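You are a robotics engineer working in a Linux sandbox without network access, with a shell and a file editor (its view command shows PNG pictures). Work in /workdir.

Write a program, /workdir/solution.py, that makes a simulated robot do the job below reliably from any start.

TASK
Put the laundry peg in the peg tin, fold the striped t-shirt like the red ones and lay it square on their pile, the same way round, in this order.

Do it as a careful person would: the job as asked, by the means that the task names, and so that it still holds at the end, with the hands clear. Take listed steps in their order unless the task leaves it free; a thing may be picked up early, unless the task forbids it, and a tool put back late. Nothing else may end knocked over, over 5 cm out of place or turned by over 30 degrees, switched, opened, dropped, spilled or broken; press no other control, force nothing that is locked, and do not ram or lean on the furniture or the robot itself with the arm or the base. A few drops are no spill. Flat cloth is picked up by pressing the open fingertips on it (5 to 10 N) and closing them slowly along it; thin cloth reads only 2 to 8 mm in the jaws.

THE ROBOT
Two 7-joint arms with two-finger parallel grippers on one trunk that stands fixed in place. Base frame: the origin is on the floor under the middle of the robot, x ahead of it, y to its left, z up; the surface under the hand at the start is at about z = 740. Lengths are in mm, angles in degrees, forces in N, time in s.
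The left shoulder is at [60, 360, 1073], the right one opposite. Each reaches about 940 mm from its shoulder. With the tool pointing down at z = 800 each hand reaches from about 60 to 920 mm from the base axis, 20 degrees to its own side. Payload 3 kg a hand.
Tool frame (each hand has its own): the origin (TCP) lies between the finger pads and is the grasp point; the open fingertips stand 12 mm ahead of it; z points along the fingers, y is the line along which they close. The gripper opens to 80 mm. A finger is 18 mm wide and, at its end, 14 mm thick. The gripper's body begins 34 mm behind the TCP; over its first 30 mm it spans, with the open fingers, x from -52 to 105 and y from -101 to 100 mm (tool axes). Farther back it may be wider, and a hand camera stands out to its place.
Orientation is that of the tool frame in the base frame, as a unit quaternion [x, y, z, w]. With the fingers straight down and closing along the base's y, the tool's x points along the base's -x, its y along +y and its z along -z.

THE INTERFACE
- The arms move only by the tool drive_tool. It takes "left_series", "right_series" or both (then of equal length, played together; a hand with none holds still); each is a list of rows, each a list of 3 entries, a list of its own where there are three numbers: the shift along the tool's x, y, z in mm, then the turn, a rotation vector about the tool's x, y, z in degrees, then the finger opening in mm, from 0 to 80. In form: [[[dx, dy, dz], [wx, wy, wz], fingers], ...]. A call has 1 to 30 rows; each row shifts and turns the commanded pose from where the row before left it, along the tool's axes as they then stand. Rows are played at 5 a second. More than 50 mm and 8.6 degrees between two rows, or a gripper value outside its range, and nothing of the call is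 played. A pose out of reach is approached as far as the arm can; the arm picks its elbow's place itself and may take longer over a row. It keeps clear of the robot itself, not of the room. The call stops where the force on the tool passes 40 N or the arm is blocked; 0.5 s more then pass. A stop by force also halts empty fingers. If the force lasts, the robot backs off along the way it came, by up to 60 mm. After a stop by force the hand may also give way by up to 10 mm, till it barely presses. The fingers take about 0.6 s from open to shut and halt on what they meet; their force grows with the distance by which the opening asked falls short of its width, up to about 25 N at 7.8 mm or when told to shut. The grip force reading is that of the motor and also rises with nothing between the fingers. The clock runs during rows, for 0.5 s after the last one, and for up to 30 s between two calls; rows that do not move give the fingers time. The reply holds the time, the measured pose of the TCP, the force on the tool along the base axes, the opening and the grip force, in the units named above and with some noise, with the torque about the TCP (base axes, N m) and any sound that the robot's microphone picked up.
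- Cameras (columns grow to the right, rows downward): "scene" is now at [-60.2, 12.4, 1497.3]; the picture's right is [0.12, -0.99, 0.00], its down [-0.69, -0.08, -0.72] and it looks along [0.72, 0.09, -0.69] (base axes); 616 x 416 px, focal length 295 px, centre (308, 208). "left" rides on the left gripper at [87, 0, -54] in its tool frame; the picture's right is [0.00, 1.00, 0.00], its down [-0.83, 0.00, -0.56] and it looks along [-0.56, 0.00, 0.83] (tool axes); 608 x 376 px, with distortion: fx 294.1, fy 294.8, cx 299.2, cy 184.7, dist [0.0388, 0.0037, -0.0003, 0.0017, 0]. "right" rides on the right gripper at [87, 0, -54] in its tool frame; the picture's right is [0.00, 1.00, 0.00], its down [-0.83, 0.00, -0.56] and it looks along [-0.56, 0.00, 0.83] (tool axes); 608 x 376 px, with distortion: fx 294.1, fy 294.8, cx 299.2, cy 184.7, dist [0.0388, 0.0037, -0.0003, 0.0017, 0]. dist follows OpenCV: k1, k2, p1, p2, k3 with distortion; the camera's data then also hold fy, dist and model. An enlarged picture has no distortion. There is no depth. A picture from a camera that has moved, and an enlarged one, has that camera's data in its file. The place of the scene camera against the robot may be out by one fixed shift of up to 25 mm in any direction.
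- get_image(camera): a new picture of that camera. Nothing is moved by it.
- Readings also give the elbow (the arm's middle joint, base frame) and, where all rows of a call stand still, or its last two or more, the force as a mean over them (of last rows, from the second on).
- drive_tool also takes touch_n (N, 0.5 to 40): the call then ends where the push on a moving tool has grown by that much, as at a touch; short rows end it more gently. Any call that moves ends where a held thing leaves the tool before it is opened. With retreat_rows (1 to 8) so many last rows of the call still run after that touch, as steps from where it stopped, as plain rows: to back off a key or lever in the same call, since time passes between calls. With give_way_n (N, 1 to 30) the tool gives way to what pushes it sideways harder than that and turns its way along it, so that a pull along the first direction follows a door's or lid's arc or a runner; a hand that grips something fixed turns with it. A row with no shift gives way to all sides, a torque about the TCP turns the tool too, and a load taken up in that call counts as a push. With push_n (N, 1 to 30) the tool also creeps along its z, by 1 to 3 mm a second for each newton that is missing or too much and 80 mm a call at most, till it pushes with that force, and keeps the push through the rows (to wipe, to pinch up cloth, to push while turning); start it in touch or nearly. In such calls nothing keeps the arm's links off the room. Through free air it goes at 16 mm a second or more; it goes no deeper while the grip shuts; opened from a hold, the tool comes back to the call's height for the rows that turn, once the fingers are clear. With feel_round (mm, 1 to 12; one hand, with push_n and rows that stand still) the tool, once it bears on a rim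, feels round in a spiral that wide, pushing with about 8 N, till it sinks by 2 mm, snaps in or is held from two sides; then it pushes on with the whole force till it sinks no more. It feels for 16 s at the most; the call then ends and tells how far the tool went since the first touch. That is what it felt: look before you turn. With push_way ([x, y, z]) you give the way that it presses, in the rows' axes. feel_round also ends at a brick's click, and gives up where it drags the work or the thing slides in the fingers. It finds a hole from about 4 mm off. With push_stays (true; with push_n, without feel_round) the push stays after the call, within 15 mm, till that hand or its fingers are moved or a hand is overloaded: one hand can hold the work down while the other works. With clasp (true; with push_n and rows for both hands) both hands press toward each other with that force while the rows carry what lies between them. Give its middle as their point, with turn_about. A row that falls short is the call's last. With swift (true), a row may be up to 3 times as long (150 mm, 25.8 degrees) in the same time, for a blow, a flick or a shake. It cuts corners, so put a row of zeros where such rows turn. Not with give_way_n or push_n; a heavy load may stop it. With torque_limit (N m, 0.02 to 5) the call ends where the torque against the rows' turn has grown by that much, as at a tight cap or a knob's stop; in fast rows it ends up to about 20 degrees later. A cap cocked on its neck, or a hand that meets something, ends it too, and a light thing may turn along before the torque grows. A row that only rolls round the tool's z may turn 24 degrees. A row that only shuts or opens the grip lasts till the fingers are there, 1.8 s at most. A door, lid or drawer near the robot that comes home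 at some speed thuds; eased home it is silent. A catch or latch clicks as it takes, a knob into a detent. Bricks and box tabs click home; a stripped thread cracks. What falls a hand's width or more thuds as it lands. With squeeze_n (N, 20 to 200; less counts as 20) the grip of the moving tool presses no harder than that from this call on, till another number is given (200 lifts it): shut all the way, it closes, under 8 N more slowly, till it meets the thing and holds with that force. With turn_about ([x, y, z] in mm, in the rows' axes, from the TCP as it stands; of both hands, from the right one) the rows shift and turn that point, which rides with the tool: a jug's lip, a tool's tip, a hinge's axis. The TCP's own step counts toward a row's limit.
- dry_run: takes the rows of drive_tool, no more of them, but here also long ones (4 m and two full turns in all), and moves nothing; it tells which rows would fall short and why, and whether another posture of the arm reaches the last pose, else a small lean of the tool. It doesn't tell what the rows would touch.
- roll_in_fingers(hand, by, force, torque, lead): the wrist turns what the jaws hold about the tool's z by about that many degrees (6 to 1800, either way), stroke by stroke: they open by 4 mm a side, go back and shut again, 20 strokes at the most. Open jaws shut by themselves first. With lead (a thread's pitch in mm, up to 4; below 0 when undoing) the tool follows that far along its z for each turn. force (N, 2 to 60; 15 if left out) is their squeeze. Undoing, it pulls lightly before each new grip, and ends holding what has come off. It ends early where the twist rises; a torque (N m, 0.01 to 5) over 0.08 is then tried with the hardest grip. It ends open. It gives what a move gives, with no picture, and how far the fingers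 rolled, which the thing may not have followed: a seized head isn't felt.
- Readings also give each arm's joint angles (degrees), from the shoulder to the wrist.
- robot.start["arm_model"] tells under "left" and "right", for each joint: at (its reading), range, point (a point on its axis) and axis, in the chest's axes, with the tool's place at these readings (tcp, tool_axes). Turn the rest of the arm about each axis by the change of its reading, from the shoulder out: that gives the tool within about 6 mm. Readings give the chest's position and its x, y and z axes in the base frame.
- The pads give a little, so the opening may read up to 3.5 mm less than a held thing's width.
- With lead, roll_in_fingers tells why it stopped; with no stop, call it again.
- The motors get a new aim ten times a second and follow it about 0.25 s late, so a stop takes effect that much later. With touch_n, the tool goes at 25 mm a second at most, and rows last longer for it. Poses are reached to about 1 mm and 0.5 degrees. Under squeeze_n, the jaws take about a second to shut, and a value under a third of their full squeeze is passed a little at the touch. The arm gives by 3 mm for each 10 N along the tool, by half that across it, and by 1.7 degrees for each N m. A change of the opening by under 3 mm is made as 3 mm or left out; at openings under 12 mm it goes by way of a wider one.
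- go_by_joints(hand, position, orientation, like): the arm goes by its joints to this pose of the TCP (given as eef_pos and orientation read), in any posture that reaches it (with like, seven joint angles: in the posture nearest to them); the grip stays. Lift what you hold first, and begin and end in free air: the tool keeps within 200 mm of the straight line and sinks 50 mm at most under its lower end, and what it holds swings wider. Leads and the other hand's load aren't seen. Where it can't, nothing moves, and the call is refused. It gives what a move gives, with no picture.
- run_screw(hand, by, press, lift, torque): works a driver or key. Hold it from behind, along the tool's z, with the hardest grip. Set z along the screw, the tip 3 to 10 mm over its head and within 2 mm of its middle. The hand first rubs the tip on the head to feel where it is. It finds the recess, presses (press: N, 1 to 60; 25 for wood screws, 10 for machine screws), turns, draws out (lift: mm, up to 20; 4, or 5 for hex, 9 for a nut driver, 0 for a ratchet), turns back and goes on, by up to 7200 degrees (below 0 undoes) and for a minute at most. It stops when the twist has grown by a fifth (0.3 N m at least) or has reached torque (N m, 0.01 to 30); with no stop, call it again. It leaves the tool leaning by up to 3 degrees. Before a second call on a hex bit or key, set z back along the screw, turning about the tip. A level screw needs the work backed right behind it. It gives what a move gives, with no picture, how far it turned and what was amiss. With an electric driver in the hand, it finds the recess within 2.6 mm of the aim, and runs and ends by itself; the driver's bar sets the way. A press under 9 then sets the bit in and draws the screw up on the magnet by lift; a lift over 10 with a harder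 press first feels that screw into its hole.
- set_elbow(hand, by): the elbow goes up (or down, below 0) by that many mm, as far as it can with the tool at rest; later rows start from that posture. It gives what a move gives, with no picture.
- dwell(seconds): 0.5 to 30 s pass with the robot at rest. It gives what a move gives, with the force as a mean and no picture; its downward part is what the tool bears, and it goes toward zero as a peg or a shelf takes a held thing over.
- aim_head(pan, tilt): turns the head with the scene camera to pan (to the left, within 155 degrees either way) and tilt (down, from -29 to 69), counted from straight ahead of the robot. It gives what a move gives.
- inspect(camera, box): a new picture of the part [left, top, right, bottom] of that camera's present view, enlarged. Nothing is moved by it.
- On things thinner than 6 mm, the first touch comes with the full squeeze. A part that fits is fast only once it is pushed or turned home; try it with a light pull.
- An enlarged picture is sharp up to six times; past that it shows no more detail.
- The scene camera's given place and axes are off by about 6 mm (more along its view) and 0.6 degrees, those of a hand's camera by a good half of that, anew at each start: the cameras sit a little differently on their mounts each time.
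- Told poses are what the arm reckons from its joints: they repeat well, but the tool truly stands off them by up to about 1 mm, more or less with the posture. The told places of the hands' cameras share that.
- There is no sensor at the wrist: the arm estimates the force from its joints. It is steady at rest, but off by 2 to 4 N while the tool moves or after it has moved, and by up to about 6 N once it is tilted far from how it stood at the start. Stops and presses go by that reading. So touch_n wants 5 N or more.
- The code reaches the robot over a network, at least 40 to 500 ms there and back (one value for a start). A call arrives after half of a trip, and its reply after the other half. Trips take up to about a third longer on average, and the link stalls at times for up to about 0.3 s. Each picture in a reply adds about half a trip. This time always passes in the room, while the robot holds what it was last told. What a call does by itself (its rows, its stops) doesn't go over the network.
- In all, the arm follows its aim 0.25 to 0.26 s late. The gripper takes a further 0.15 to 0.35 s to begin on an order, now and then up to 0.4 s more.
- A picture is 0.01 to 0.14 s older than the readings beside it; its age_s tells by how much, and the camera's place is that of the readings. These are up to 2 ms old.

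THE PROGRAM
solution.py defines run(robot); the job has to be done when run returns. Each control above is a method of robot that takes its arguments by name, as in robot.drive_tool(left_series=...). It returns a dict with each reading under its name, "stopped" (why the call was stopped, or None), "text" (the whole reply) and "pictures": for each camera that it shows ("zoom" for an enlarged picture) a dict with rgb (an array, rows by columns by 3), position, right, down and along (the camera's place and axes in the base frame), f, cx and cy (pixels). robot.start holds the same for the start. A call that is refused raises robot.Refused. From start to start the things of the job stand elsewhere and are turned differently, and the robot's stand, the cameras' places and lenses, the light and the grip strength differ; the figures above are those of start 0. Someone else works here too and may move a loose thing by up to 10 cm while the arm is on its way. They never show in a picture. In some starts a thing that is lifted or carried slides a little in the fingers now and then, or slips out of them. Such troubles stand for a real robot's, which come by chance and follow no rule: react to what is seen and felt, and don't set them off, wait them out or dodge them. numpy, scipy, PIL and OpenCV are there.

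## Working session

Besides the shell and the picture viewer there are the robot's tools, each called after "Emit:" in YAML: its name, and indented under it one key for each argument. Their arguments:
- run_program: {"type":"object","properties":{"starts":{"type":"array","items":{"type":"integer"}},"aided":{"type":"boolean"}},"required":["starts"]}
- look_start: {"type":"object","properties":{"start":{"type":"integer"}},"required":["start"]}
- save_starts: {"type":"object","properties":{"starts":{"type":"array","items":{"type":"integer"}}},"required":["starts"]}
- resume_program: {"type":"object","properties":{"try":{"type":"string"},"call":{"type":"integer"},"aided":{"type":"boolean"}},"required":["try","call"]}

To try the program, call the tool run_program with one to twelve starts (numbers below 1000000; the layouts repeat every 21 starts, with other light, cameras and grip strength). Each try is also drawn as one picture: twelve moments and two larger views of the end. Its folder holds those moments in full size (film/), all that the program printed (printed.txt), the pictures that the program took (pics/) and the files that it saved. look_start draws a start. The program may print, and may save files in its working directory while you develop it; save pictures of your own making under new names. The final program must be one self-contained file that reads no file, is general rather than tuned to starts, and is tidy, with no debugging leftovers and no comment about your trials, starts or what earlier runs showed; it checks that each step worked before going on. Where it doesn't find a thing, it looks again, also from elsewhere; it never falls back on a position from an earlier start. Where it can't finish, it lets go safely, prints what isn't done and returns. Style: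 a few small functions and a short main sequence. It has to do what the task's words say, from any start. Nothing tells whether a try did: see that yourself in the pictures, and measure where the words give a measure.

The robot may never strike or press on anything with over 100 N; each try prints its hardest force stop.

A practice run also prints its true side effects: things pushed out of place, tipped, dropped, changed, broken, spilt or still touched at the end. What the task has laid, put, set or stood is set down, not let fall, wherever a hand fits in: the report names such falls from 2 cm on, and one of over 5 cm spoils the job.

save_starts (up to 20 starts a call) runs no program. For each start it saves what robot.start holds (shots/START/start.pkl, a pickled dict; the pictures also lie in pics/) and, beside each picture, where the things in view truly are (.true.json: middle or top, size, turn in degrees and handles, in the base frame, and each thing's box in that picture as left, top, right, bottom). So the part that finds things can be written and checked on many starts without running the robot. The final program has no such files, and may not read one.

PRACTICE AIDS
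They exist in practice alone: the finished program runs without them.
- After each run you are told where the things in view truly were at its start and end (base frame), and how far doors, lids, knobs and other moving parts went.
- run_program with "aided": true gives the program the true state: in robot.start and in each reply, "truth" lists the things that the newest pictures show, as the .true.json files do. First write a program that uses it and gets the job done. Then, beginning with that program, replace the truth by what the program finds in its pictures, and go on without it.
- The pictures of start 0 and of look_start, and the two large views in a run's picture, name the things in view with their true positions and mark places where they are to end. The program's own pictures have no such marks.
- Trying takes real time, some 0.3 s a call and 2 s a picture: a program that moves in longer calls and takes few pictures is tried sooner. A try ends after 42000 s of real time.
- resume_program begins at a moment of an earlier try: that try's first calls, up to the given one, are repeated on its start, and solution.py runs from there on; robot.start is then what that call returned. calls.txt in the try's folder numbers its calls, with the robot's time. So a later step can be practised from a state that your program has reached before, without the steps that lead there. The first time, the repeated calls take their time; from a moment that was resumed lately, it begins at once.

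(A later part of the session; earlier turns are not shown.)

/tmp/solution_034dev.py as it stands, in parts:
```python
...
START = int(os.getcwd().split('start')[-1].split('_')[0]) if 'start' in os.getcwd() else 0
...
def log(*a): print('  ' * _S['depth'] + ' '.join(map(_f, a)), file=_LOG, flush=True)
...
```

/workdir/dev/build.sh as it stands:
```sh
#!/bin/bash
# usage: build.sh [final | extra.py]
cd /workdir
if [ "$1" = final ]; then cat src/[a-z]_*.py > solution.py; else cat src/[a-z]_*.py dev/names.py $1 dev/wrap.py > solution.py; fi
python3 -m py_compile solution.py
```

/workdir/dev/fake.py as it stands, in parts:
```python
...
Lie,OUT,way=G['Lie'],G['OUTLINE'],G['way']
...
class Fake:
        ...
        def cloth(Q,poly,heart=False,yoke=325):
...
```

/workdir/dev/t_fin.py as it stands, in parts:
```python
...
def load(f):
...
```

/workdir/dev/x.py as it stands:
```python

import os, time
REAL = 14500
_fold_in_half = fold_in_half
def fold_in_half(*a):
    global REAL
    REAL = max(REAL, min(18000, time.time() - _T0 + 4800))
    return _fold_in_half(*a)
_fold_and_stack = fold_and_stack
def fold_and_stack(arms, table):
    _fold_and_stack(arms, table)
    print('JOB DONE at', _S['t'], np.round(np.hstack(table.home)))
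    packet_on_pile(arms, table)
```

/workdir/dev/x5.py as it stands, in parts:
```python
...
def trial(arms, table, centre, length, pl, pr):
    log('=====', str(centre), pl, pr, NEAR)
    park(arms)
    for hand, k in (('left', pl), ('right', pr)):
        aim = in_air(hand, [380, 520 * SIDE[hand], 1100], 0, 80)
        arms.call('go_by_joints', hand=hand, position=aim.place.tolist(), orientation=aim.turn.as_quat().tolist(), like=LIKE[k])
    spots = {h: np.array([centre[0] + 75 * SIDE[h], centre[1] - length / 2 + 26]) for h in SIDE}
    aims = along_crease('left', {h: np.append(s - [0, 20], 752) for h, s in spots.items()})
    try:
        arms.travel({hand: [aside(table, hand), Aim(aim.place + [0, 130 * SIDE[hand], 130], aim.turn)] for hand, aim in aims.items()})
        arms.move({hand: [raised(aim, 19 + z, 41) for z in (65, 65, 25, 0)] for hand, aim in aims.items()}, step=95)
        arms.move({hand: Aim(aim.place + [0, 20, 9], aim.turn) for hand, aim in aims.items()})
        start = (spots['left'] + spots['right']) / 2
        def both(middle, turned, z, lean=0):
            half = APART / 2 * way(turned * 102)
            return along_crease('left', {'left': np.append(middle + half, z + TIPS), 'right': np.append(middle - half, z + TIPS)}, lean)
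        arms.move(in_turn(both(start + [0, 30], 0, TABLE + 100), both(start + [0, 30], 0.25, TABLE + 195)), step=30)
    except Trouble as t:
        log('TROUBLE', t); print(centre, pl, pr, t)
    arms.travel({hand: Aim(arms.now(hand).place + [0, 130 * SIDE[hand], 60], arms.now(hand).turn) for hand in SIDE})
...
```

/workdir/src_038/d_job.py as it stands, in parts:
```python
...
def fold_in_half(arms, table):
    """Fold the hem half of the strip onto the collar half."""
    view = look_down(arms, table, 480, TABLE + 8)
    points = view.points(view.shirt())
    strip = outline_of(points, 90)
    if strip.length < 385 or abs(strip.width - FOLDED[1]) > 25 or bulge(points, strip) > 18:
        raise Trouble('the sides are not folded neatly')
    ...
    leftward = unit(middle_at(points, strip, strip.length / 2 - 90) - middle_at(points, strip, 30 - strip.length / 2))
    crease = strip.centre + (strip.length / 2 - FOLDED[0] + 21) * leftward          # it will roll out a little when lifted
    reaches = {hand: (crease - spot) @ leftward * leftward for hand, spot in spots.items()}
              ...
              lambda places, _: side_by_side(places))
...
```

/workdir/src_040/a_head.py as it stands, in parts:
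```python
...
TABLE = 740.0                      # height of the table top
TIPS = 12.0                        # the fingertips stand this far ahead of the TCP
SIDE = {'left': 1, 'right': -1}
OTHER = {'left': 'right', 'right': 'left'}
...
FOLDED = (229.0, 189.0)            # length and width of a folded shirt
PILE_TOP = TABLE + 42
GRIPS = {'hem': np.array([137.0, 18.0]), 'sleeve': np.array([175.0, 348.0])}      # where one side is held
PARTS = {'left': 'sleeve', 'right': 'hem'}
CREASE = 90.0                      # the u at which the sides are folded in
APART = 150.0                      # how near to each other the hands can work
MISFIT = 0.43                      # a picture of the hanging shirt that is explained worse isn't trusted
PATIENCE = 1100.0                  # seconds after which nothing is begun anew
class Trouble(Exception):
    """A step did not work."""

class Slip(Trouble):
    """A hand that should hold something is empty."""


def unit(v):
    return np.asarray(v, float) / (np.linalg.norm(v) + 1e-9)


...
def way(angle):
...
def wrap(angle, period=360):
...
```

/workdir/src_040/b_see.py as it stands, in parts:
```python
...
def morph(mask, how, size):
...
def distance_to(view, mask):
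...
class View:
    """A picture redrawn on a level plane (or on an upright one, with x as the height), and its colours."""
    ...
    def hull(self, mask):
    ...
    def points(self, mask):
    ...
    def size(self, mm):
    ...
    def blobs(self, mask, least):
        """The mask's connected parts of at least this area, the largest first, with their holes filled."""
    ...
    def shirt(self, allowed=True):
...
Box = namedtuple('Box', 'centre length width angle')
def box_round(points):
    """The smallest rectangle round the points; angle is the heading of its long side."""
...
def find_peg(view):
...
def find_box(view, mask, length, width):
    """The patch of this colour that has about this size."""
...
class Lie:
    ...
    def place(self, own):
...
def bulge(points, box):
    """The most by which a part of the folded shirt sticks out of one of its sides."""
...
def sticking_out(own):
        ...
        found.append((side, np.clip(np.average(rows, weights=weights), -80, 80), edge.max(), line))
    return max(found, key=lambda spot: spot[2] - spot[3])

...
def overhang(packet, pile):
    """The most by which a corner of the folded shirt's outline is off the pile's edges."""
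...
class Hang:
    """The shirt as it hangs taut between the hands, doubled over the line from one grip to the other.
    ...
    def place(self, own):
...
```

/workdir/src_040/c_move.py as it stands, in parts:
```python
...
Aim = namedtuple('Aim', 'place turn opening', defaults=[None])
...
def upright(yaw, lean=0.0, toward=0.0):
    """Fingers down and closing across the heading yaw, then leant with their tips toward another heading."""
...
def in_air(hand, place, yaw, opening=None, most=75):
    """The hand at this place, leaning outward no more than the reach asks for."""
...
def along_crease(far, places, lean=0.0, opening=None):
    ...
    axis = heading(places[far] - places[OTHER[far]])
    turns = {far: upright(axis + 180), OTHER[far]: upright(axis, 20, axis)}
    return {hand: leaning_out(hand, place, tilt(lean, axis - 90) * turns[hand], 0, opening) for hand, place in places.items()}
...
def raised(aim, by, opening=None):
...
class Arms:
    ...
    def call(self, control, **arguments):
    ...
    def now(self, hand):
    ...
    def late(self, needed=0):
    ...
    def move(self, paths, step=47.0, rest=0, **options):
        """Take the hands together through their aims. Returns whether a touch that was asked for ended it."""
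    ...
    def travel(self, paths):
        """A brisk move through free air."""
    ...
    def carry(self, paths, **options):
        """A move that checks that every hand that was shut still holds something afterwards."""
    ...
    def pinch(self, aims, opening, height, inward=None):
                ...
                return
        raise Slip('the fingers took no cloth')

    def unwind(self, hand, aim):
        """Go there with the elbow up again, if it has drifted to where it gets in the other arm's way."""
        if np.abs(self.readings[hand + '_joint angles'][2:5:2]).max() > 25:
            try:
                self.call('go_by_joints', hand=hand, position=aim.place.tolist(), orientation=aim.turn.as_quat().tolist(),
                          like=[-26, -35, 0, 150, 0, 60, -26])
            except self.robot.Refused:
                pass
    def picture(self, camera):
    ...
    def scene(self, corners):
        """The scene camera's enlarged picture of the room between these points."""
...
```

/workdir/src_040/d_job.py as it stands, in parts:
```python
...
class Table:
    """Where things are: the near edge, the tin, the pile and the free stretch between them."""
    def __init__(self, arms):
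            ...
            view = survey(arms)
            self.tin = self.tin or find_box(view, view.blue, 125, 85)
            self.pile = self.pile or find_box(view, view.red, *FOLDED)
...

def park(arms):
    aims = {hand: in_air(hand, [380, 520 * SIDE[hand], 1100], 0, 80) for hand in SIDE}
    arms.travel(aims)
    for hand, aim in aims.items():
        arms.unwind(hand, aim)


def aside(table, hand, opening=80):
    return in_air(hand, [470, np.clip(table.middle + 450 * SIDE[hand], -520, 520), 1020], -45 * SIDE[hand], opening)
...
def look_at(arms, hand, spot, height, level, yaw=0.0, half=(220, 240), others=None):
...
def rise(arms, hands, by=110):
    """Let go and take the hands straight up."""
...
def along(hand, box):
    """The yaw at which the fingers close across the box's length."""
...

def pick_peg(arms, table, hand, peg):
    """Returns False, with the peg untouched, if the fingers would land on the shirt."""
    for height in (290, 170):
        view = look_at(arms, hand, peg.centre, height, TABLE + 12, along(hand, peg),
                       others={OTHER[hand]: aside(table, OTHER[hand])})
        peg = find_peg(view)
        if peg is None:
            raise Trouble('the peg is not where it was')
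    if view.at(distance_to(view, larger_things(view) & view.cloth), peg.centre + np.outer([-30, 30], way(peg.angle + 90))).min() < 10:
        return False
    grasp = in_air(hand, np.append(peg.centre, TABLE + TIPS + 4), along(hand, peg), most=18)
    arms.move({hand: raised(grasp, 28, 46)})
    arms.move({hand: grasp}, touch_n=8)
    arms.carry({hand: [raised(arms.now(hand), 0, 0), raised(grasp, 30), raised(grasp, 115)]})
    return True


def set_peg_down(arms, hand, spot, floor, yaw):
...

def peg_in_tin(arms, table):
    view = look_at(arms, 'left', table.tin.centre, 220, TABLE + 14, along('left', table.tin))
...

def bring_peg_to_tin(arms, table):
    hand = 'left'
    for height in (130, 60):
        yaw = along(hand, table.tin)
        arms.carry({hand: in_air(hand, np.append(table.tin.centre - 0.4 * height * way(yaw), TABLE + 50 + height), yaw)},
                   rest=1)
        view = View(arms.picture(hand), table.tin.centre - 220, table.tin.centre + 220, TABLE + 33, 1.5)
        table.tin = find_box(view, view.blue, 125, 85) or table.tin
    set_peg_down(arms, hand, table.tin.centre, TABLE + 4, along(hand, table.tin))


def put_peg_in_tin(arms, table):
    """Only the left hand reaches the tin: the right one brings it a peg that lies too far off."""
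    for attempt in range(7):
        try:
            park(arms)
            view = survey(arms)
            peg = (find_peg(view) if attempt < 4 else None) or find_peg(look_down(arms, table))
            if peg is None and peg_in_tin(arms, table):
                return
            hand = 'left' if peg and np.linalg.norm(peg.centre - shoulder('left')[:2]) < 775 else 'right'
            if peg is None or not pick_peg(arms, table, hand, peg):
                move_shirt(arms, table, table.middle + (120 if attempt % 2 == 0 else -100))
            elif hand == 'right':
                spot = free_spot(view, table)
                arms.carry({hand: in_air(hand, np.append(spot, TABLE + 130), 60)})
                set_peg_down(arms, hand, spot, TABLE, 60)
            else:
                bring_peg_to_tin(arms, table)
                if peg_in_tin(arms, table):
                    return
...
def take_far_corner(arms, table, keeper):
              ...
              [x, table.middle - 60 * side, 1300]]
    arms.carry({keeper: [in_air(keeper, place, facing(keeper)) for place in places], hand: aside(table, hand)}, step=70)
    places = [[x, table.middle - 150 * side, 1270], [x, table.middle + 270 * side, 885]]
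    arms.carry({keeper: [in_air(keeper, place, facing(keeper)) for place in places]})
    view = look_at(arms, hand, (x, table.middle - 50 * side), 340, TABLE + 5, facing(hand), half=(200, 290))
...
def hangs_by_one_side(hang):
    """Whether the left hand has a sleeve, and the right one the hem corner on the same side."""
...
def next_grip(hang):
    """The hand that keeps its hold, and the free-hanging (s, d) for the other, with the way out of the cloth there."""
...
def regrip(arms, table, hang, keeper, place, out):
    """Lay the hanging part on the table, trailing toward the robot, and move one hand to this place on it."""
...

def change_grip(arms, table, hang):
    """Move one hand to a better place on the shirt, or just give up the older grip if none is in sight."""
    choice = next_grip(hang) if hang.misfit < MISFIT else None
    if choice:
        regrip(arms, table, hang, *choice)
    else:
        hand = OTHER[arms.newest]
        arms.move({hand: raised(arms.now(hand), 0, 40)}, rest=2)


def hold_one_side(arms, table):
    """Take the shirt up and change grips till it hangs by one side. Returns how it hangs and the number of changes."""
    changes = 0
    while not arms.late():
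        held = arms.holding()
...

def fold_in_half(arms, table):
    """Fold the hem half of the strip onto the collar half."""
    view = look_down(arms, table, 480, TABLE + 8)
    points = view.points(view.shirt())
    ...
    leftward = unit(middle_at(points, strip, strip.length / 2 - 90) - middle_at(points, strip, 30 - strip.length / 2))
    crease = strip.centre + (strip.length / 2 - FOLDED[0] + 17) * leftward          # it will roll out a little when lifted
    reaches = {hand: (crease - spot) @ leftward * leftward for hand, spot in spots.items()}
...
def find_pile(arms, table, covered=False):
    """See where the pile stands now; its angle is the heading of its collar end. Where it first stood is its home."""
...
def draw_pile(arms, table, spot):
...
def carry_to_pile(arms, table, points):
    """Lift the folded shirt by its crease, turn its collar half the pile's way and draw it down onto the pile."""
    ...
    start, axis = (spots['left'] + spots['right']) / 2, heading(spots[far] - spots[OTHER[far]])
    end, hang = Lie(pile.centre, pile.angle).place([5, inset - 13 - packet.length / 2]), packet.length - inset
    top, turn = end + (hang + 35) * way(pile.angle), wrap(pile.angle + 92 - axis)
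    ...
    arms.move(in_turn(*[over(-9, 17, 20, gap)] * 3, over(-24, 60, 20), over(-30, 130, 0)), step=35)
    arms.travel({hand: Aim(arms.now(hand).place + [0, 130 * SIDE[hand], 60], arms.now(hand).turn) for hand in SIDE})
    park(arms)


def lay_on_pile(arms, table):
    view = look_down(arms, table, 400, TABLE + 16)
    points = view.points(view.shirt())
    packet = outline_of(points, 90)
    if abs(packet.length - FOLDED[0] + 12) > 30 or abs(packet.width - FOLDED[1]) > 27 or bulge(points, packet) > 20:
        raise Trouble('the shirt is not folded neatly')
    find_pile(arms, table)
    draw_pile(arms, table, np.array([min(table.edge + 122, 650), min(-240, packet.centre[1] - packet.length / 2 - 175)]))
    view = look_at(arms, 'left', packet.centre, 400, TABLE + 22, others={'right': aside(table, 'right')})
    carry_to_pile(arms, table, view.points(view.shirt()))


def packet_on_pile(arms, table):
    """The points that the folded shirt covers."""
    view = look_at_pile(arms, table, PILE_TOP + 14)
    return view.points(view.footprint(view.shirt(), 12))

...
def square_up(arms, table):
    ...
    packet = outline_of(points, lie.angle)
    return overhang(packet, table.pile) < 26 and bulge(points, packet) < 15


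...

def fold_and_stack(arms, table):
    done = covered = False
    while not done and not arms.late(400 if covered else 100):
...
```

View /workdir/pics/m.png

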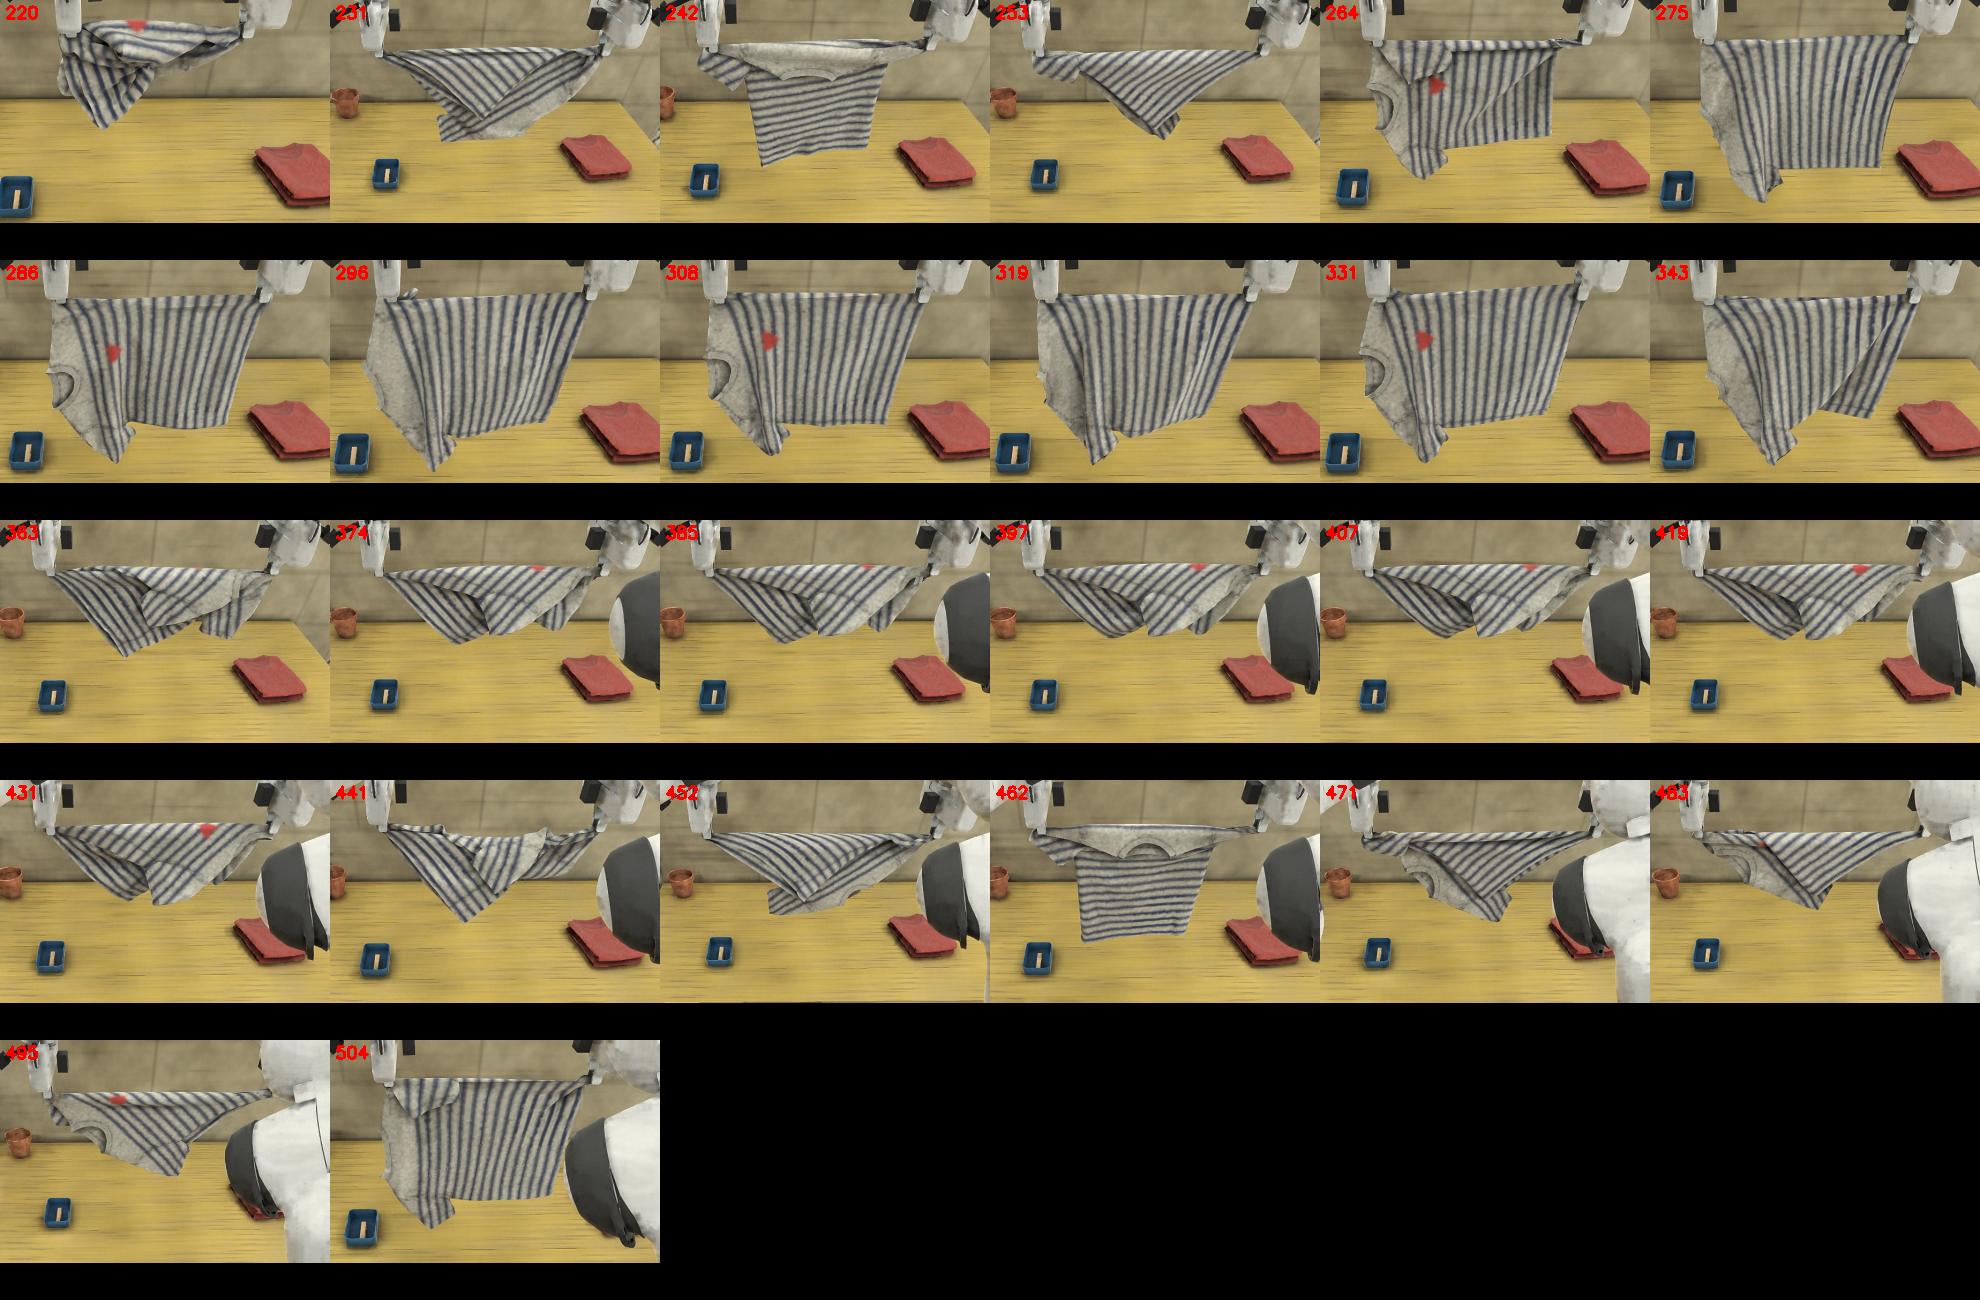

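```bash
cd /workdir; cat > dev/t_hangfin.py <<'E'
import sys,glob,json; sys.path.insert(0,'/workdir/dev')
from t_fin import *
for d in sorted(glob.glob(sys.argv[1])):
    sc=load(sorted(glob.glob(d+'/pics/*scene.png'))[-1]); row=[]
    for f in sorted(glob.glob(d+'/pics/*zoom.png')):
        p=load(f); k=p['f']/sc['f']; H,W=p['rgb'].shape[:2]
        l=sc['cx']-p['cx']/k; r=l+W/k; t=sc['cy']-p['cy']/k
        if t>125: continue
        x=664; z=TABLE+475+40; dep=(np.array([x,0,z])-sc['position'])@sc['along']
        yl=sc['position'][1]-(l+.5-sc['cx'])/sc['f']*dep; yr=sc['position'][1]-(r+.5-sc['cx'])/sc['f']*dep
        mid,span=(yl+yr)/2,yl-yr-200
        try:
            h=Hang(View(p,(TABLE,mid-span/2-100),(TABLE+455,mid+span/2+100),x,2.5,upright=True),np.array([x,mid+span/2,TABLE+475]),span)
        except Trouble as e: print(f,e); continue
        c=next_grip(h)
        print(d[-3:],f.split('/')[-1][:3],round(mid),round(span),'mis %.2f'%h.misfit,h.ends.round().astype(int).tolist(),'ONE' if hangs_by_one_side(h) else (c and (c[0],c[1].round().tolist())),'front' if h.front else '')
E
python3 dev/t_hangfin.py 'runs/040_start24[3]'; python3 dev/t_hangfin.py 'runs/040_start23[49]'
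```

```text
243 004 -53 848 mis 2.92 [[137, 360], [-166, 20]] None 
243 009 -53 848 mis 2.96 [[137, 360], [-166, 20]] None 
243 025 -53 848 mis 2.98 [[137, 360], [-166, 20]] None 
243 067 -141 430 mis 0.30 [[241, 300], [-141, 164]] ('left', [197.0, 231.0]) 
243 080 -141 358 mis 0.17 [[218, 333], [136, 24]] ONE front
243 093 -141 376 mis 0.15 [[154, 372], [130, -6]] ONE 
243 106 -141 371 mis 0.17 [[215, 346], [166, 18]] ONE front
243 118 -141 353 mis 0.12 [[181, 335], [160, -6]] ONE 
243 131 -141 344 mis 0.13 [[199, 341], [160, 18]] ONE front
243 220 -142 326 mis 0.79 [[86, 168], [-45, 404]] ('right', [-33.0, 234.0]) 
243 231 -141 520 mis 0.33 [[155, 18], [-210, 312]] ('right', [210.0, 256.0]) 
243 242 -141 452 mis 0.26 [[197, 340], [-224, 258]] ('left', [424.0, 248.0]) 
243 253 -141 511 mis 0.43 [[160, 354], [-142, 33]] ('right', [271.0, 219.0]) 
243 264 -141 394 mis 0.23 [[119, 360], [93, -6]] ONE front
243 275 -142 373 mis 0.12 [[215, 328], [166, -6]] ONE 
243 286 -141 367 mis 0.16 [[172, 378], [154, 24]] ONE front
243 296 -141 349 mis 0.17 [[175, 347], [148, 12]] ONE 
243 308 -141 367 mis 0.14 [[172, 366], [149, 24]] ONE front
243 319 -141 353 mis 0.17 [[184, 348], [155, 18]] ONE 
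243 331 -141 353 mis 0.13 [[167, 345], [137, 18]] ONE front
243 343 -141 376 mis 0.22 [[143, 378], [75, 0]] ONE 
243 363 -141 497 mis 0.43 [[166, 18], [-64, 381]] ('left', [183.0, 234.0]) 
243 374 -141 511 mis 0.52 [[166, 6], [-81, 372]] ('left', [204.0, 225.0]) 
243 385 -141 502 mis 0.48 [[166, 18], [-81, 372]] ('left', [198.0, 227.0]) 
243 397 -140 506 mis 0.53 [[166, 12], [-81, 372]] ('left', [201.0, 226.0]) 
243 407 -142 508 mis 0.56 [[166, 6], [-81, 372]] ('left', [203.0, 226.0]) 
243 419 -141 511 mis 0.54 [[166, 6], [-81, 372]] ('left', [204.0, 225.0]) 
243 431 -141 488 mis 0.43 [[166, 31], [-104, 364]] None 
243 441 -141 457 mis 0.44 [[166, 18], [-44, 351]] ('left', [184.0, 234.0]) 
243 452 -140 546 mis 0.40 [[130, 25], [-194, 349]] ('right', [233.0, 231.0]) 
243 462 -141 470 mis 0.21 [[215, 328], [-236, 292]] ('left', [402.0, 280.0]) 
243 471 -141 533 mis 0.48 [[181, 347], [-123, 6]] ('right', [276.0, 241.0]) 
243 483 -141 524 mis 0.67 [[227, 352], [-130, 73]] ('right', [372.0, 224.0]) 
243 495 -141 533 mis 0.44 [[148, 342], [-166, 8]] ('right', [253.0, 218.0]) 
243 504 -141 389 mis 0.15 [[143, 366], [149, 12]] ONE 
234 004 -54 849 mis 2.75 [[166, -6], [-104, 364]] None 
234 009 -54 849 mis 2.75 [[166, -6], [-104, 364]] None 
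234 022 -54 849 mis 2.75 [[166, -6], [-104, 364]] None 
234 075 -20 358 mis 0.36 [[172, 378], [-115, 171]] ('left', [239.0, 283.0]) 
234 088 -20 402 mis 0.28 [[67, 411], [112, 6]] ('right', [24.0, 261.0]) 
234 101 -20 484 mis 0.38 [[173, 327], [-148, -4]] ('right', [239.0, 266.0]) 
234 112 -19 399 mis 0.33 [[143, 0], [80, 359]] ('left', [449.0, 240.0]) front
234 124 -19 505 mis 0.31 [[181, 329], [-166, -6]] ('right', [256.0, 263.0]) front
234 136 -19 390 mis 0.35 [[150, 391], [136, 30]] ONE 
234 153 -19 327 mis 0.17 [[159, 316], [148, -6]] ONE front
234 174 -20 517 mis 0.37 [[167, 333], [-148, 14]] ('right', [266.0, 233.0]) 
234 184 -19 380 mis 0.20 [[167, 327], [125, -6]] ONE 
234 199 -19 370 mis 0.13 [[181, 359], [149, -6]] ONE front
234 211 -19 337 mis 0.22 [[154, 342], [160, -6]] ONE 
234 222 -19 361 mis 0.18 [[175, 359], [154, 0]] ONE front
234 233 -20 358 mis 0.22 [[184, 342], [155, 24]] ONE 
234 245 -19 366 mis 0.21 [[205, 359], [154, 30]] ONE front
234 256 -19 361 mis 0.21 [[215, 316], [160, -6]] ONE 
234 267 -19 385 mis 0.19 [[193, 359], [154, -6]] ONE front
239 004 -54 848 mis 2.71 [[137, 360], [-166, 20]] None 
239 009 -54 848 mis 2.71 [[137, 360], [-166, 20]] None 
239 026 -54 848 mis 2.71 [[137, 360], [-166, 20]] None 
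239 073 -139 372 mis 0.36 [[184, 372], [-116, 145]] ('left', [246.0, 272.0]) 
239 085 -139 402 mis 0.30 [[73, 423], [154, 31]] ('right', [11.0, 266.0]) 
239 098 -140 498 mis 0.37 [[209, 340], [-148, -6]] ('right', [271.0, 287.0]) 
239 109 -139 417 mis 0.42 [[149, 396], [68, 18]] ONE front
239 121 -139 500 mis 0.27 [[209, 346], [-123, -6]] ('right', [271.0, 286.0]) front
239 133 -139 392 mis 0.38 [[120, 393], [130, -6]] ONE 
239 146 -139 330 mis 0.24 [[134, 348], [166, 18]] ONE 
239 158 -139 372 mis 0.23 [[178, 378], [118, 6]] ONE 
239 181 -139 510 mis 0.33 [[166, -6], [-105, 390]] ('left', [200.0, 237.0]) front
239 192 -139 397 mis 0.35 [[123, 6], [184, 378]] ('left', [313.0, 343.0]) 
239 203 -139 525 mis 0.25 [[155, 24], [-158, 386]] ('right', [310.0, 204.0]) 
239 213 -139 330 mis 0.57 [[125, 360], [-151, 285]] ('left', [411.0, 233.0]) 
239 224 -141 508 mis 0.37 [[131, 366], [-160, 39]] ('right', [150.0, 167.0]) 
239 235 -139 377 mis 0.35 [[154, 262], [-212, 361]] ('left', [224.0, 327.0]) front
239 245 -139 422 mis 0.38 [[141, 118], [-157, 325]] ('left', [203.0, 220.0]) front
239 256 -139 372 mis 0.73 [[159, 94], [-107, 329]] ('left', [181.0, 256.0]) 
239 267 -139 540 mis 0.27 [[229, 328], [-160, -6]] ('right', [311.0, 278.0]) 
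239 278 -141 385 mis 0.22 [[184, 342], [143, 0]] ONE 
239 300 -139 510 mis 0.23 [[126, 385], [-154, 39]] ('right', [151.0, 161.0]) 
239 309 -139 407 mis 0.55 [[86, 156], [-224, 304]] ('right', [-4.0, 190.0]) 
239 321 -139 515 mis 0.44 [[113, 360], [-142, -6]] ('right', [199.0, 211.0]) 
239 332 -139 525 mis 0.31 [[149, 372], [-130, -6]] ('right', [235.0, 234.0]) 
239 341 -139 402 mis 0.28 [[149, 396], [143, -6]] ONE 
239 353 -139 338 mis 0.18 [[191, 321], [166, -6]] ONE front
239 367 -140 365 mis 0.19 [[209, 334], [148, 0]] ONE 
239 377 -139 357 mis 0.18 [[227, 334], [166, 12]] ONE front
```

```bash
cd /workdir; python3 - <<'E'
import re
def sub(f,a,b):
    s=open(f).read(); assert s.count(a)==1,(f,a,s.count(a)); open(f,'w').write(s.replace(a,b))
A,B,C,D=['src/%s.py'%n for n in('a_head','b_see','c_move','d_job')]
sub(A,'''MISFIT = 0.43 ''','''ELBOW_UP = [-26, -35, 0, 150, 0, 60, -26]              # joint angles: the usual posture of an arm,
WRIST_CLEAR = [-3, -38, -22, 148, -14, 69, -14]        # and one from which the right wrist passes under the left arm
MISFIT = 0.43 ''')
sub(A,'''class Slip(Trouble):
    """A hand that should hold something is empty."""
''','''class Slip(Trouble):
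    """A hand that should hold something is empty."""


class Miss(Slip):
    """A pinch took no cloth."""
''')
sub(C,"raise Slip('the fingers took no cloth')","raise Miss('the fingers took no cloth')")
sub(C,'''    def unwind(self, hand, aim):
        """Go there with the elbow up again, if it has drifted to where it gets in the other arm's way."""
        if np.abs(self.readings[hand + '_joint angles'][2:5:2]).max() > 25:
            try:
                self.call('go_by_joints', hand=hand, position=aim.place.tolist(), orientation=aim.turn.as_quat().tolist(),
                          like=[-26, -35, 0, 150, 0, 60, -26])
''','''    def unwind(self, hand, slack, posture=ELBOW_UP):
        """Bring the arm back to this posture, with the hand at rest, if its elbow has drifted by more than the slack."""
        if np.abs(np.subtract(self.readings[hand + '_joint angles'], posture)[2:5:2]).max() > slack:
            try:
                self.call('go_by_joints', hand=hand, position=self.readings[hand + '_eef_pos'],
                          orientation=self.readings[hand + '_orientation'], like=posture)
''')
sub(C,"upright(axis, 20, axis)}","upright(axis, 23, axis)}")
sub(D,'''def park(arms):
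    aims = {hand: in_air(hand, [380, 520 * SIDE[hand], 1100], 0, 80) for hand in SIDE}
    arms.travel(aims)
    for hand, aim in aims.items():
        arms.unwind(hand, aim)
''','''def park(arms, right=(25, ELBOW_UP)):
    arms.travel({hand: in_air(hand, [380, 520 * SIDE[hand], 1100], 0, 80) for hand in SIDE})
    arms.unwind('left', 25)
    arms.unwind('right', *right)
''')
# peg
sub(D,'''def pick_peg(arms, table, hand, peg):
    """Returns False, with the peg untouched, if the fingers would land on the shirt."""
    for height in (290, 170):
        view = look_at(arms, hand, peg.centre, height, TABLE + 12, along(hand, peg),
                       others={OTHER[hand]: aside(table, OTHER[hand])})
        peg = find_peg(view)
        if peg is None:
            raise Trouble('the peg is not where it was')
''','''def grasp_peg(arms, hand, spot, floor, yaw, opening):
    grasp = in_air(hand, np.append(spot, floor + TIPS + 4), yaw, most=18)
    arms.move({hand: raised(grasp, 35, opening)})
    arms.move({hand: grasp}, touch_n=8)
    arms.carry({hand: [raised(arms.now(hand), 0, 0), raised(grasp, 30), raised(grasp, 115)]})


def pick_peg(arms, table, hand, peg):
    """Returns False, with the peg untouched, if the fingers would land on the shirt."""
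    yaw = along(hand, peg)
    for height in (290, 170):
        view = look_at(arms, hand, peg.centre, height, TABLE + 12, yaw, others={OTHER[hand]: aside(table, OTHER[hand])})
        peg = find_peg(view)
        if peg is None:
            raise Trouble('the peg is not where it was')
        yaw += wrap(peg.angle - yaw, 180)
''')
sub(D,'''    grasp = in_air(hand, np.append(peg.centre, TABLE + TIPS + 4), along(hand, peg), most=18)
    arms.move({hand: raised(grasp, 28, 46)})
    arms.move({hand: grasp}, touch_n=8)
    arms.carry({hand: [raised(arms.now(hand), 0, 0), raised(grasp, 30), raised(grasp, 115)]})
    return True
''','''    grasp_peg(arms, hand, peg.centre, TABLE, yaw, 46)
    return True
''')
s=open(D).read()
i,j=s.index('def peg_in_tin('),s.index('def put_peg_in_tin(')
s=s[:i]+'''def bring_peg_to_tin(arms, table):
    """Look at the tin twice on the way. The fingers may hide its far end, so its near end tells where it is."""
    hand = 'left'
    for height in (130, 60):
        yaw = along(hand, table.tin)
        arms.carry({hand: in_air(hand, np.append(table.tin.centre - 0.4 * height * way(yaw), TABLE + 50 + height), yaw)},
                   rest=1)
        view = View(arms.picture(hand), table.tin.centre - 220, table.tin.centre + 220, TIN_RIM, 1.5)
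        tin = find_box(view, view.blue, *TIN)
        if tin and tin.length > tin.width + 5:
            table.tin = Box(tin.centre + (TIN[0] - tin.length) / 2 * way(along(hand, tin)), *TIN, tin.angle)
    set_peg_down(arms, hand, table.tin.centre, TABLE + 4, along(hand, table.tin))


def peg_in_tin(arms, table):
    """Whether the peg lies in the tin. One that rests on the rim is set down anew."""
    for _ in range(3):
        view = look_at(arms, 'left', table.tin.centre, 220, TIN_RIM, along('left', table.tin))
        table.tin = find_box(view, view.blue, *TIN) or table.tin
        tin = view.hull(view.blue | (np.hypot(view.x - table.tin.centre[0], view.y - table.tin.centre[1]) < 45))
        pegs = view.blobs(morph(view.beige & tin, cv2.MORPH_OPEN, view.size(6)), 450)
        if not pegs or distance_to(view, ~tin)[pegs[0]].min() > 4.5:
            return bool(pegs)
        peg = box_round(view.points(pegs[0]))
        grasp_peg(arms, 'left', peg.centre, TABLE + 12, along('left', peg), 32)
        bring_peg_to_tin(arms, table)
    return False


'''+s[j:]
s=s.replace('find_box(view, view.blue, 125, 85)','find_box(view, view.blue, *TIN)')
open(D,'w').write(s)
sub(A,"PILE_TOP = TABLE + 42\n","PILE_TOP = TABLE + 42\nTIN, TIN_RIM = (125.0, 85.0), TABLE + 33\n")
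# loop breaker, elbow drift
sub(D,'''def change_grip(arms, table, hang):
    """Move one hand to a better place on the shirt, or just give up the older grip if none is in sight."""
    choice = next_grip(hang) if hang.misfit < MISFIT else None
    if choice:
        regrip(arms, table, hang, *choice)
    else:
        hand = OTHER[arms.newest]
        arms.move({hand: raised(arms.now(hand), 0, 40)}, rest=2)


''','')
sub(D,'''    changes = 0
    while not arms.late():''','''    changes = doubts = 0
    while not arms.late():''')
sub(D,'''                change_grip(arms, table, hang)
''','''                choice = next_grip(hang) if hang.misfit < MISFIT + 0.13 * doubts else None
                doubts = 0 if choice else doubts + 1
                if choice:
                    regrip(arms, table, hang, *choice)
                else:                   # no better place is in sight: give up the older grip
                    rise(arms, [OTHER[arms.newest]], 0)
''')
sub(D,'''hand: aside(table, hand)}, step=70)
''','''hand: aside(table, hand)}, step=70)
    arms.unwind(hand, 45)
''')
# folding in half, carrying
sub(D,'''    park(arms)
    arms.travel({hand: [aside(table, hand), Aim(''','''    park(arms, (10, WRIST_CLEAR) if far == 'left' else (25, ELBOW_UP))
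    arms.travel({hand: [aside(table, hand), Aim(''')
sub(D,"FOLDED[0] + 17)","FOLDED[0] + 21)")
sub(D,"place([5, inset","place([0, inset")
sub(D,"abs(packet.length - FOLDED[0] + 12) > 30","abs(packet.length - FOLDED[0] + 15) > 30")
sub(D,'''def lay_on_pile(arms, table):
''','''def check_fold(arms, table):
    """The outline of the folded shirt, if it is neat."""
''')
sub(D,'''        raise Trouble('the shirt is not folded neatly')
    find_pile(arms, table)
    draw_pile(arms, table, np.array([min(table.edge + 122, 650), min(-240, packet.centre[1] - packet.length / 2 - 175)]))
''','''        raise Trouble('the shirt is not folded neatly')
    return packet


def lay_on_pile(arms, table):
    """The pile is first drawn to where both hands reach it."""
    packet = check_fold(arms, table)
    spot = np.array([min(table.edge + 122, 650), min(-240, packet.centre[1] - packet.length / 2 - 175)])
    if np.linalg.norm(find_pile(arms, table).centre - spot) > 35 or abs(wrap(table.pile.angle - 10, 180)) > 15:
        draw_pile(arms, table, spot)
''')
sub(D,'''    return overhang(packet, table.pile) < 26 and bulge(points, packet) < 15
''','''    return max(overhang(packet, table.pile), *np.abs(np.subtract(packet[1:3], FOLDED))) < 26 and bulge(points, packet) < 15
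''')
sub(D,'''def fold_and_stack(arms, table):
''','''def with_second_try(step, arms, table):
    """A pinch that misses leaves the folds as they are, so the step can begin again."""
    try:
        step(arms, table)
    except Miss:
        rise(arms, SIDE)
        park(arms)
        step(arms, table)


def fold_and_stack(arms, table):
''')
sub(D,'''            fold_in_half(arms, table)
            lay_on_pile(arms, table)
''','''            with_second_try(fold_in_half, arms, table)
            with_second_try(lay_on_pile, arms, table)
''')
sub(B,"key=lambda spot: spot[2] - spot[3])","key=lambda spot: 1.3 * spot[2] - spot[3])")
E
diff <(cat src_040/*.py) <(cat src/*.py) | grep -c '^[<>]'; cat dev/names.py; sed -n 60,100p dev/wrap.py; python3 - <<'E'
import pickle
s=pickle.load(open('/workdir/shots/2000/start.pkl','rb')); print({k:type(v).__name__ for k,v in s.items()})
E
```

```text
142

TRACE_STEPS = '''put_peg_in_tin pick_peg set_peg_down peg_in_tin bring_peg_to_tin move_shirt pinch_corner take_far_corner hang_taut regrip lay_across fold_side pinch_far_side fold_sides fold_in_half find_pile lay_on_pile let_go pinch_right_end draw_pile make_room slide square_up packet_on_pile push_pile push_pile_home carry_to_pile lies_square covers_pile tuck_in'''
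TRACE_VALUES = '''find_peg free_spot find_box find_edge flatness outline_of next_grip bulge near_crease overhang lies_true collar_heading neck_offset sticking_out'''
    globals()[name] = g
for _n in TRACE_STEPS.split():
    if _n in globals(): _traced(_n)
for _n in TRACE_VALUES.split():
    if _n in globals(): _traced(_n, False)
_run = run
def run(robot):
    try: (globals().get('dev_run') or _run)(robot)
    except TimeUp: log('TIME UP'); print('TIME UP')
    except Exception: log(traceback.format_exc()); print(traceback.format_exc()[-600:])
    print('sim time', _S['t'])
{'stopped': 'NoneType', 'text': 'str', 'time_s': 'float', 'left_eef_pos': 'list', 'left_orientation': 'list', 'left_contact_force': 'list', 'left_moment': 'list', 'left_width': 'float', 'left_grasp_force': 'float', 'left_joint angles': 'list', 'left_elbow': 'list', 'right_eef_pos': 'list', 'right_orientation': 'list', 'right_contact_force': 'list', 'right_moment': 'list', 'right_width': 'float', 'right_grasp_force': 'float', 'right_joint angles': 'list', 'right_elbow': 'list', 'chest position': 'list', 'chest axes': 'list', 'head pan, tilt': 'list', 'pictures': 'dict', 'arm_model': 'dict'}
```

```bash
cd /workdir; python3 - <<'E'
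def sub(f,a,b):
    s=open(f).read(); assert s.count(a)==1,(f,a,s.count(a)); open(f,'w').write(s.replace(a,b))
D='src/d_job.py'
sub(D,'''                    rise(arms, [OTHER[arms.newest]], 0)
''','''                    older = OTHER[arms.newest]
                    arms.move({older: raised(arms.now(older), 0, 40)}, rest=2)
''')
sub(D,'''    arms.travel({hand: Aim(arms.now(hand).place + [0, 130 * SIDE[hand], 60], arms.now(hand).turn) for hand in SIDE})
    park(arms)
''','''    part_hands(arms)
''')
sub(D,'''        rise(arms, SIDE)
        park(arms)
''','''        rise(arms, SIDE)
        part_hands(arms)
''')
sub(D,'''def aside(table, hand, opening=80):''','''def part_hands(arms):
    arms.travel({hand: Aim(arms.now(hand).place + [0, 130 * SIDE[hand], 60], arms.now(hand).turn) for hand in SIDE})
    park(arms)


def aside(table, hand, opening=80):''')
E
cat > dev/x6.py <<'E'

def bare(robot):
    arms = Arms.__new__(Arms)
    arms.robot, arms.readings, arms.opening, arms.newest = robot, dict(robot.start), {h: 80.0 for h in SIDE}, 'left'
    arms.camera = arms.picture('scene')
    return arms
def dry_carry(arms):
    table = Table.__new__(Table); table.middle = -80.; table.tin = Box(np.array([740., 400]), 125, 85, 0)
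    def pinch(self, aims, opening, height, inward=None):
        self.move({hand: [raised(aim, height + z, opening) for z in (65, 65, 25, 0)] for hand, aim in aims.items()}, step=95)
        self.move({hand: Aim(aim.place + [0, 20, 9], aim.turn) for hand, aim in aims.items()})
    Arms.pinch = pinch
    for centre, length, ang in (((620, 61), 212, 90), ((600, -32), 214, 90), ((635, 20), 205, 94), ((612, -60), 208, 85), ((605, 70), 210, 96)):
        log('=====', str(centre))
        table.pile = Box(np.array([636., min(-240, centre[1] - length / 2 - 175)]), 229, 189, 10.)
        g = np.stack(np.meshgrid(np.arange(-94, 95, 2.), np.arange(-length / 2, length / 2, 2.)), -1).reshape(-1, 2)
        try:
            carry_to_pile(arms, table, Lie(centre, ang).place(g))
        except Trouble as t:
            log('TROUBLE', t); print(centre, t); rise(arms, SIDE); part_hands(arms)
def dev_run(robot):
    arms = bare(robot)
    if START == 250:
        return dry_carry(arms)
    if START == 242:
        table = Table.__new__(Table); table.middle = -80.; table.tin = Box(np.array([722., 351]), 125, 85, 0)
        return print('in tin', peg_in_tin(arms, table))
    table = Table(arms)
    put_peg_in_tin(arms, table)
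E
dev/build.sh dev/x.py; for n in 2000 2005 2008; do python3 dev/fake.py $n 2>&1 | tail -4 | cut -c1-600; done; ls shots | head -30 | tr '\n' ' '
```

```text
JOB DONE at 285.3 [ 782. -529.  229.  189.   33.]
sim time 288.7
{'fold_side': (684, 758), 'pinch_far_side': (700, 756), 'fold_in_half': (702, 758), 'push_pile': (559, 760)}
JOB DONE at 279.8 [ 782. -431.  229.  189.  -28.]
sim time 283.4
{'fold_in_half': (701, 758), 'push_pile': (557, 760)}
JOB DONE at 296.2 [ 816. -329.  229.  189.  -28.]
sim time 299.8
{'fold_in_half': (702, 758), 'push_pile': (559, 760)}
0 1 10 11 12 13 14 15 16 17 18 19 2 20 2000 2001 2002 2003 2004 2005 2006 2007 2008 2009 2010 2011 2012 2013 2014 2015 
```

```bash
cd /workdir; dev/build.sh dev/x6.py
```

```text
(no output)
```

Emit:
resume_program:
  try: "040_start250"
  call: 1

```text
start 250: the program ran to its end; ended at 133 s after 61 calls; force stops 1, the hardest at 40 N; side effects: none; picture: runs/042_start250/film.png
truly, at the start (base frame, mm): laundry peg middle [657.0, -74.0, 748.0], turned 5.0 degrees; tin top [740.0, 400.0, 744.0], turned 0.0 degrees; striped t-shirt middle [781.0, 111.0, 762.0], its own corners (two of the hem, then the upper outer ends) [[728.0, 96.0, 743.0], [786.0, 116.0, 742.0], [804.0, 45.0, 741.0], [755.0, 232.0, 742.0]], the middle of its top edge [832.0, 139.0, 742.0], 22% lying open; peg tin middle [740.0, 400.0, 757.0], turned 0.0 degrees; folded red t-shirt middle [712.0, -268.0, 771.0], turned -89.0 degrees; folded red t-shirt middle [711.0, -266.0, 750.0], turned -92.0 degrees
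truly, at the end (base frame, mm): laundry peg middle [659.0, -63.0, 746.0], turned -2.0 degrees; tin top [740.0, 400.0, 744.0], turned 0.0 degrees; striped t-shirt middle [781.0, 111.0, 762.0], its own corners (two of the hem, then the upper outer ends) [[728.0, 96.0, 743.0], [786.0, 116.0, 742.0], [804.0, 45.0, 741.0], [755.0, 232.0, 742.0]], the middle of its top edge [832.0, 139.0, 742.0], 22% lying open
(612, -60) stopped in row 1 (left hand): the force on the tool passed its limit at 40 N (the readings are from after the stop); the commanded pose is now the measured one
sim time 133.4
```

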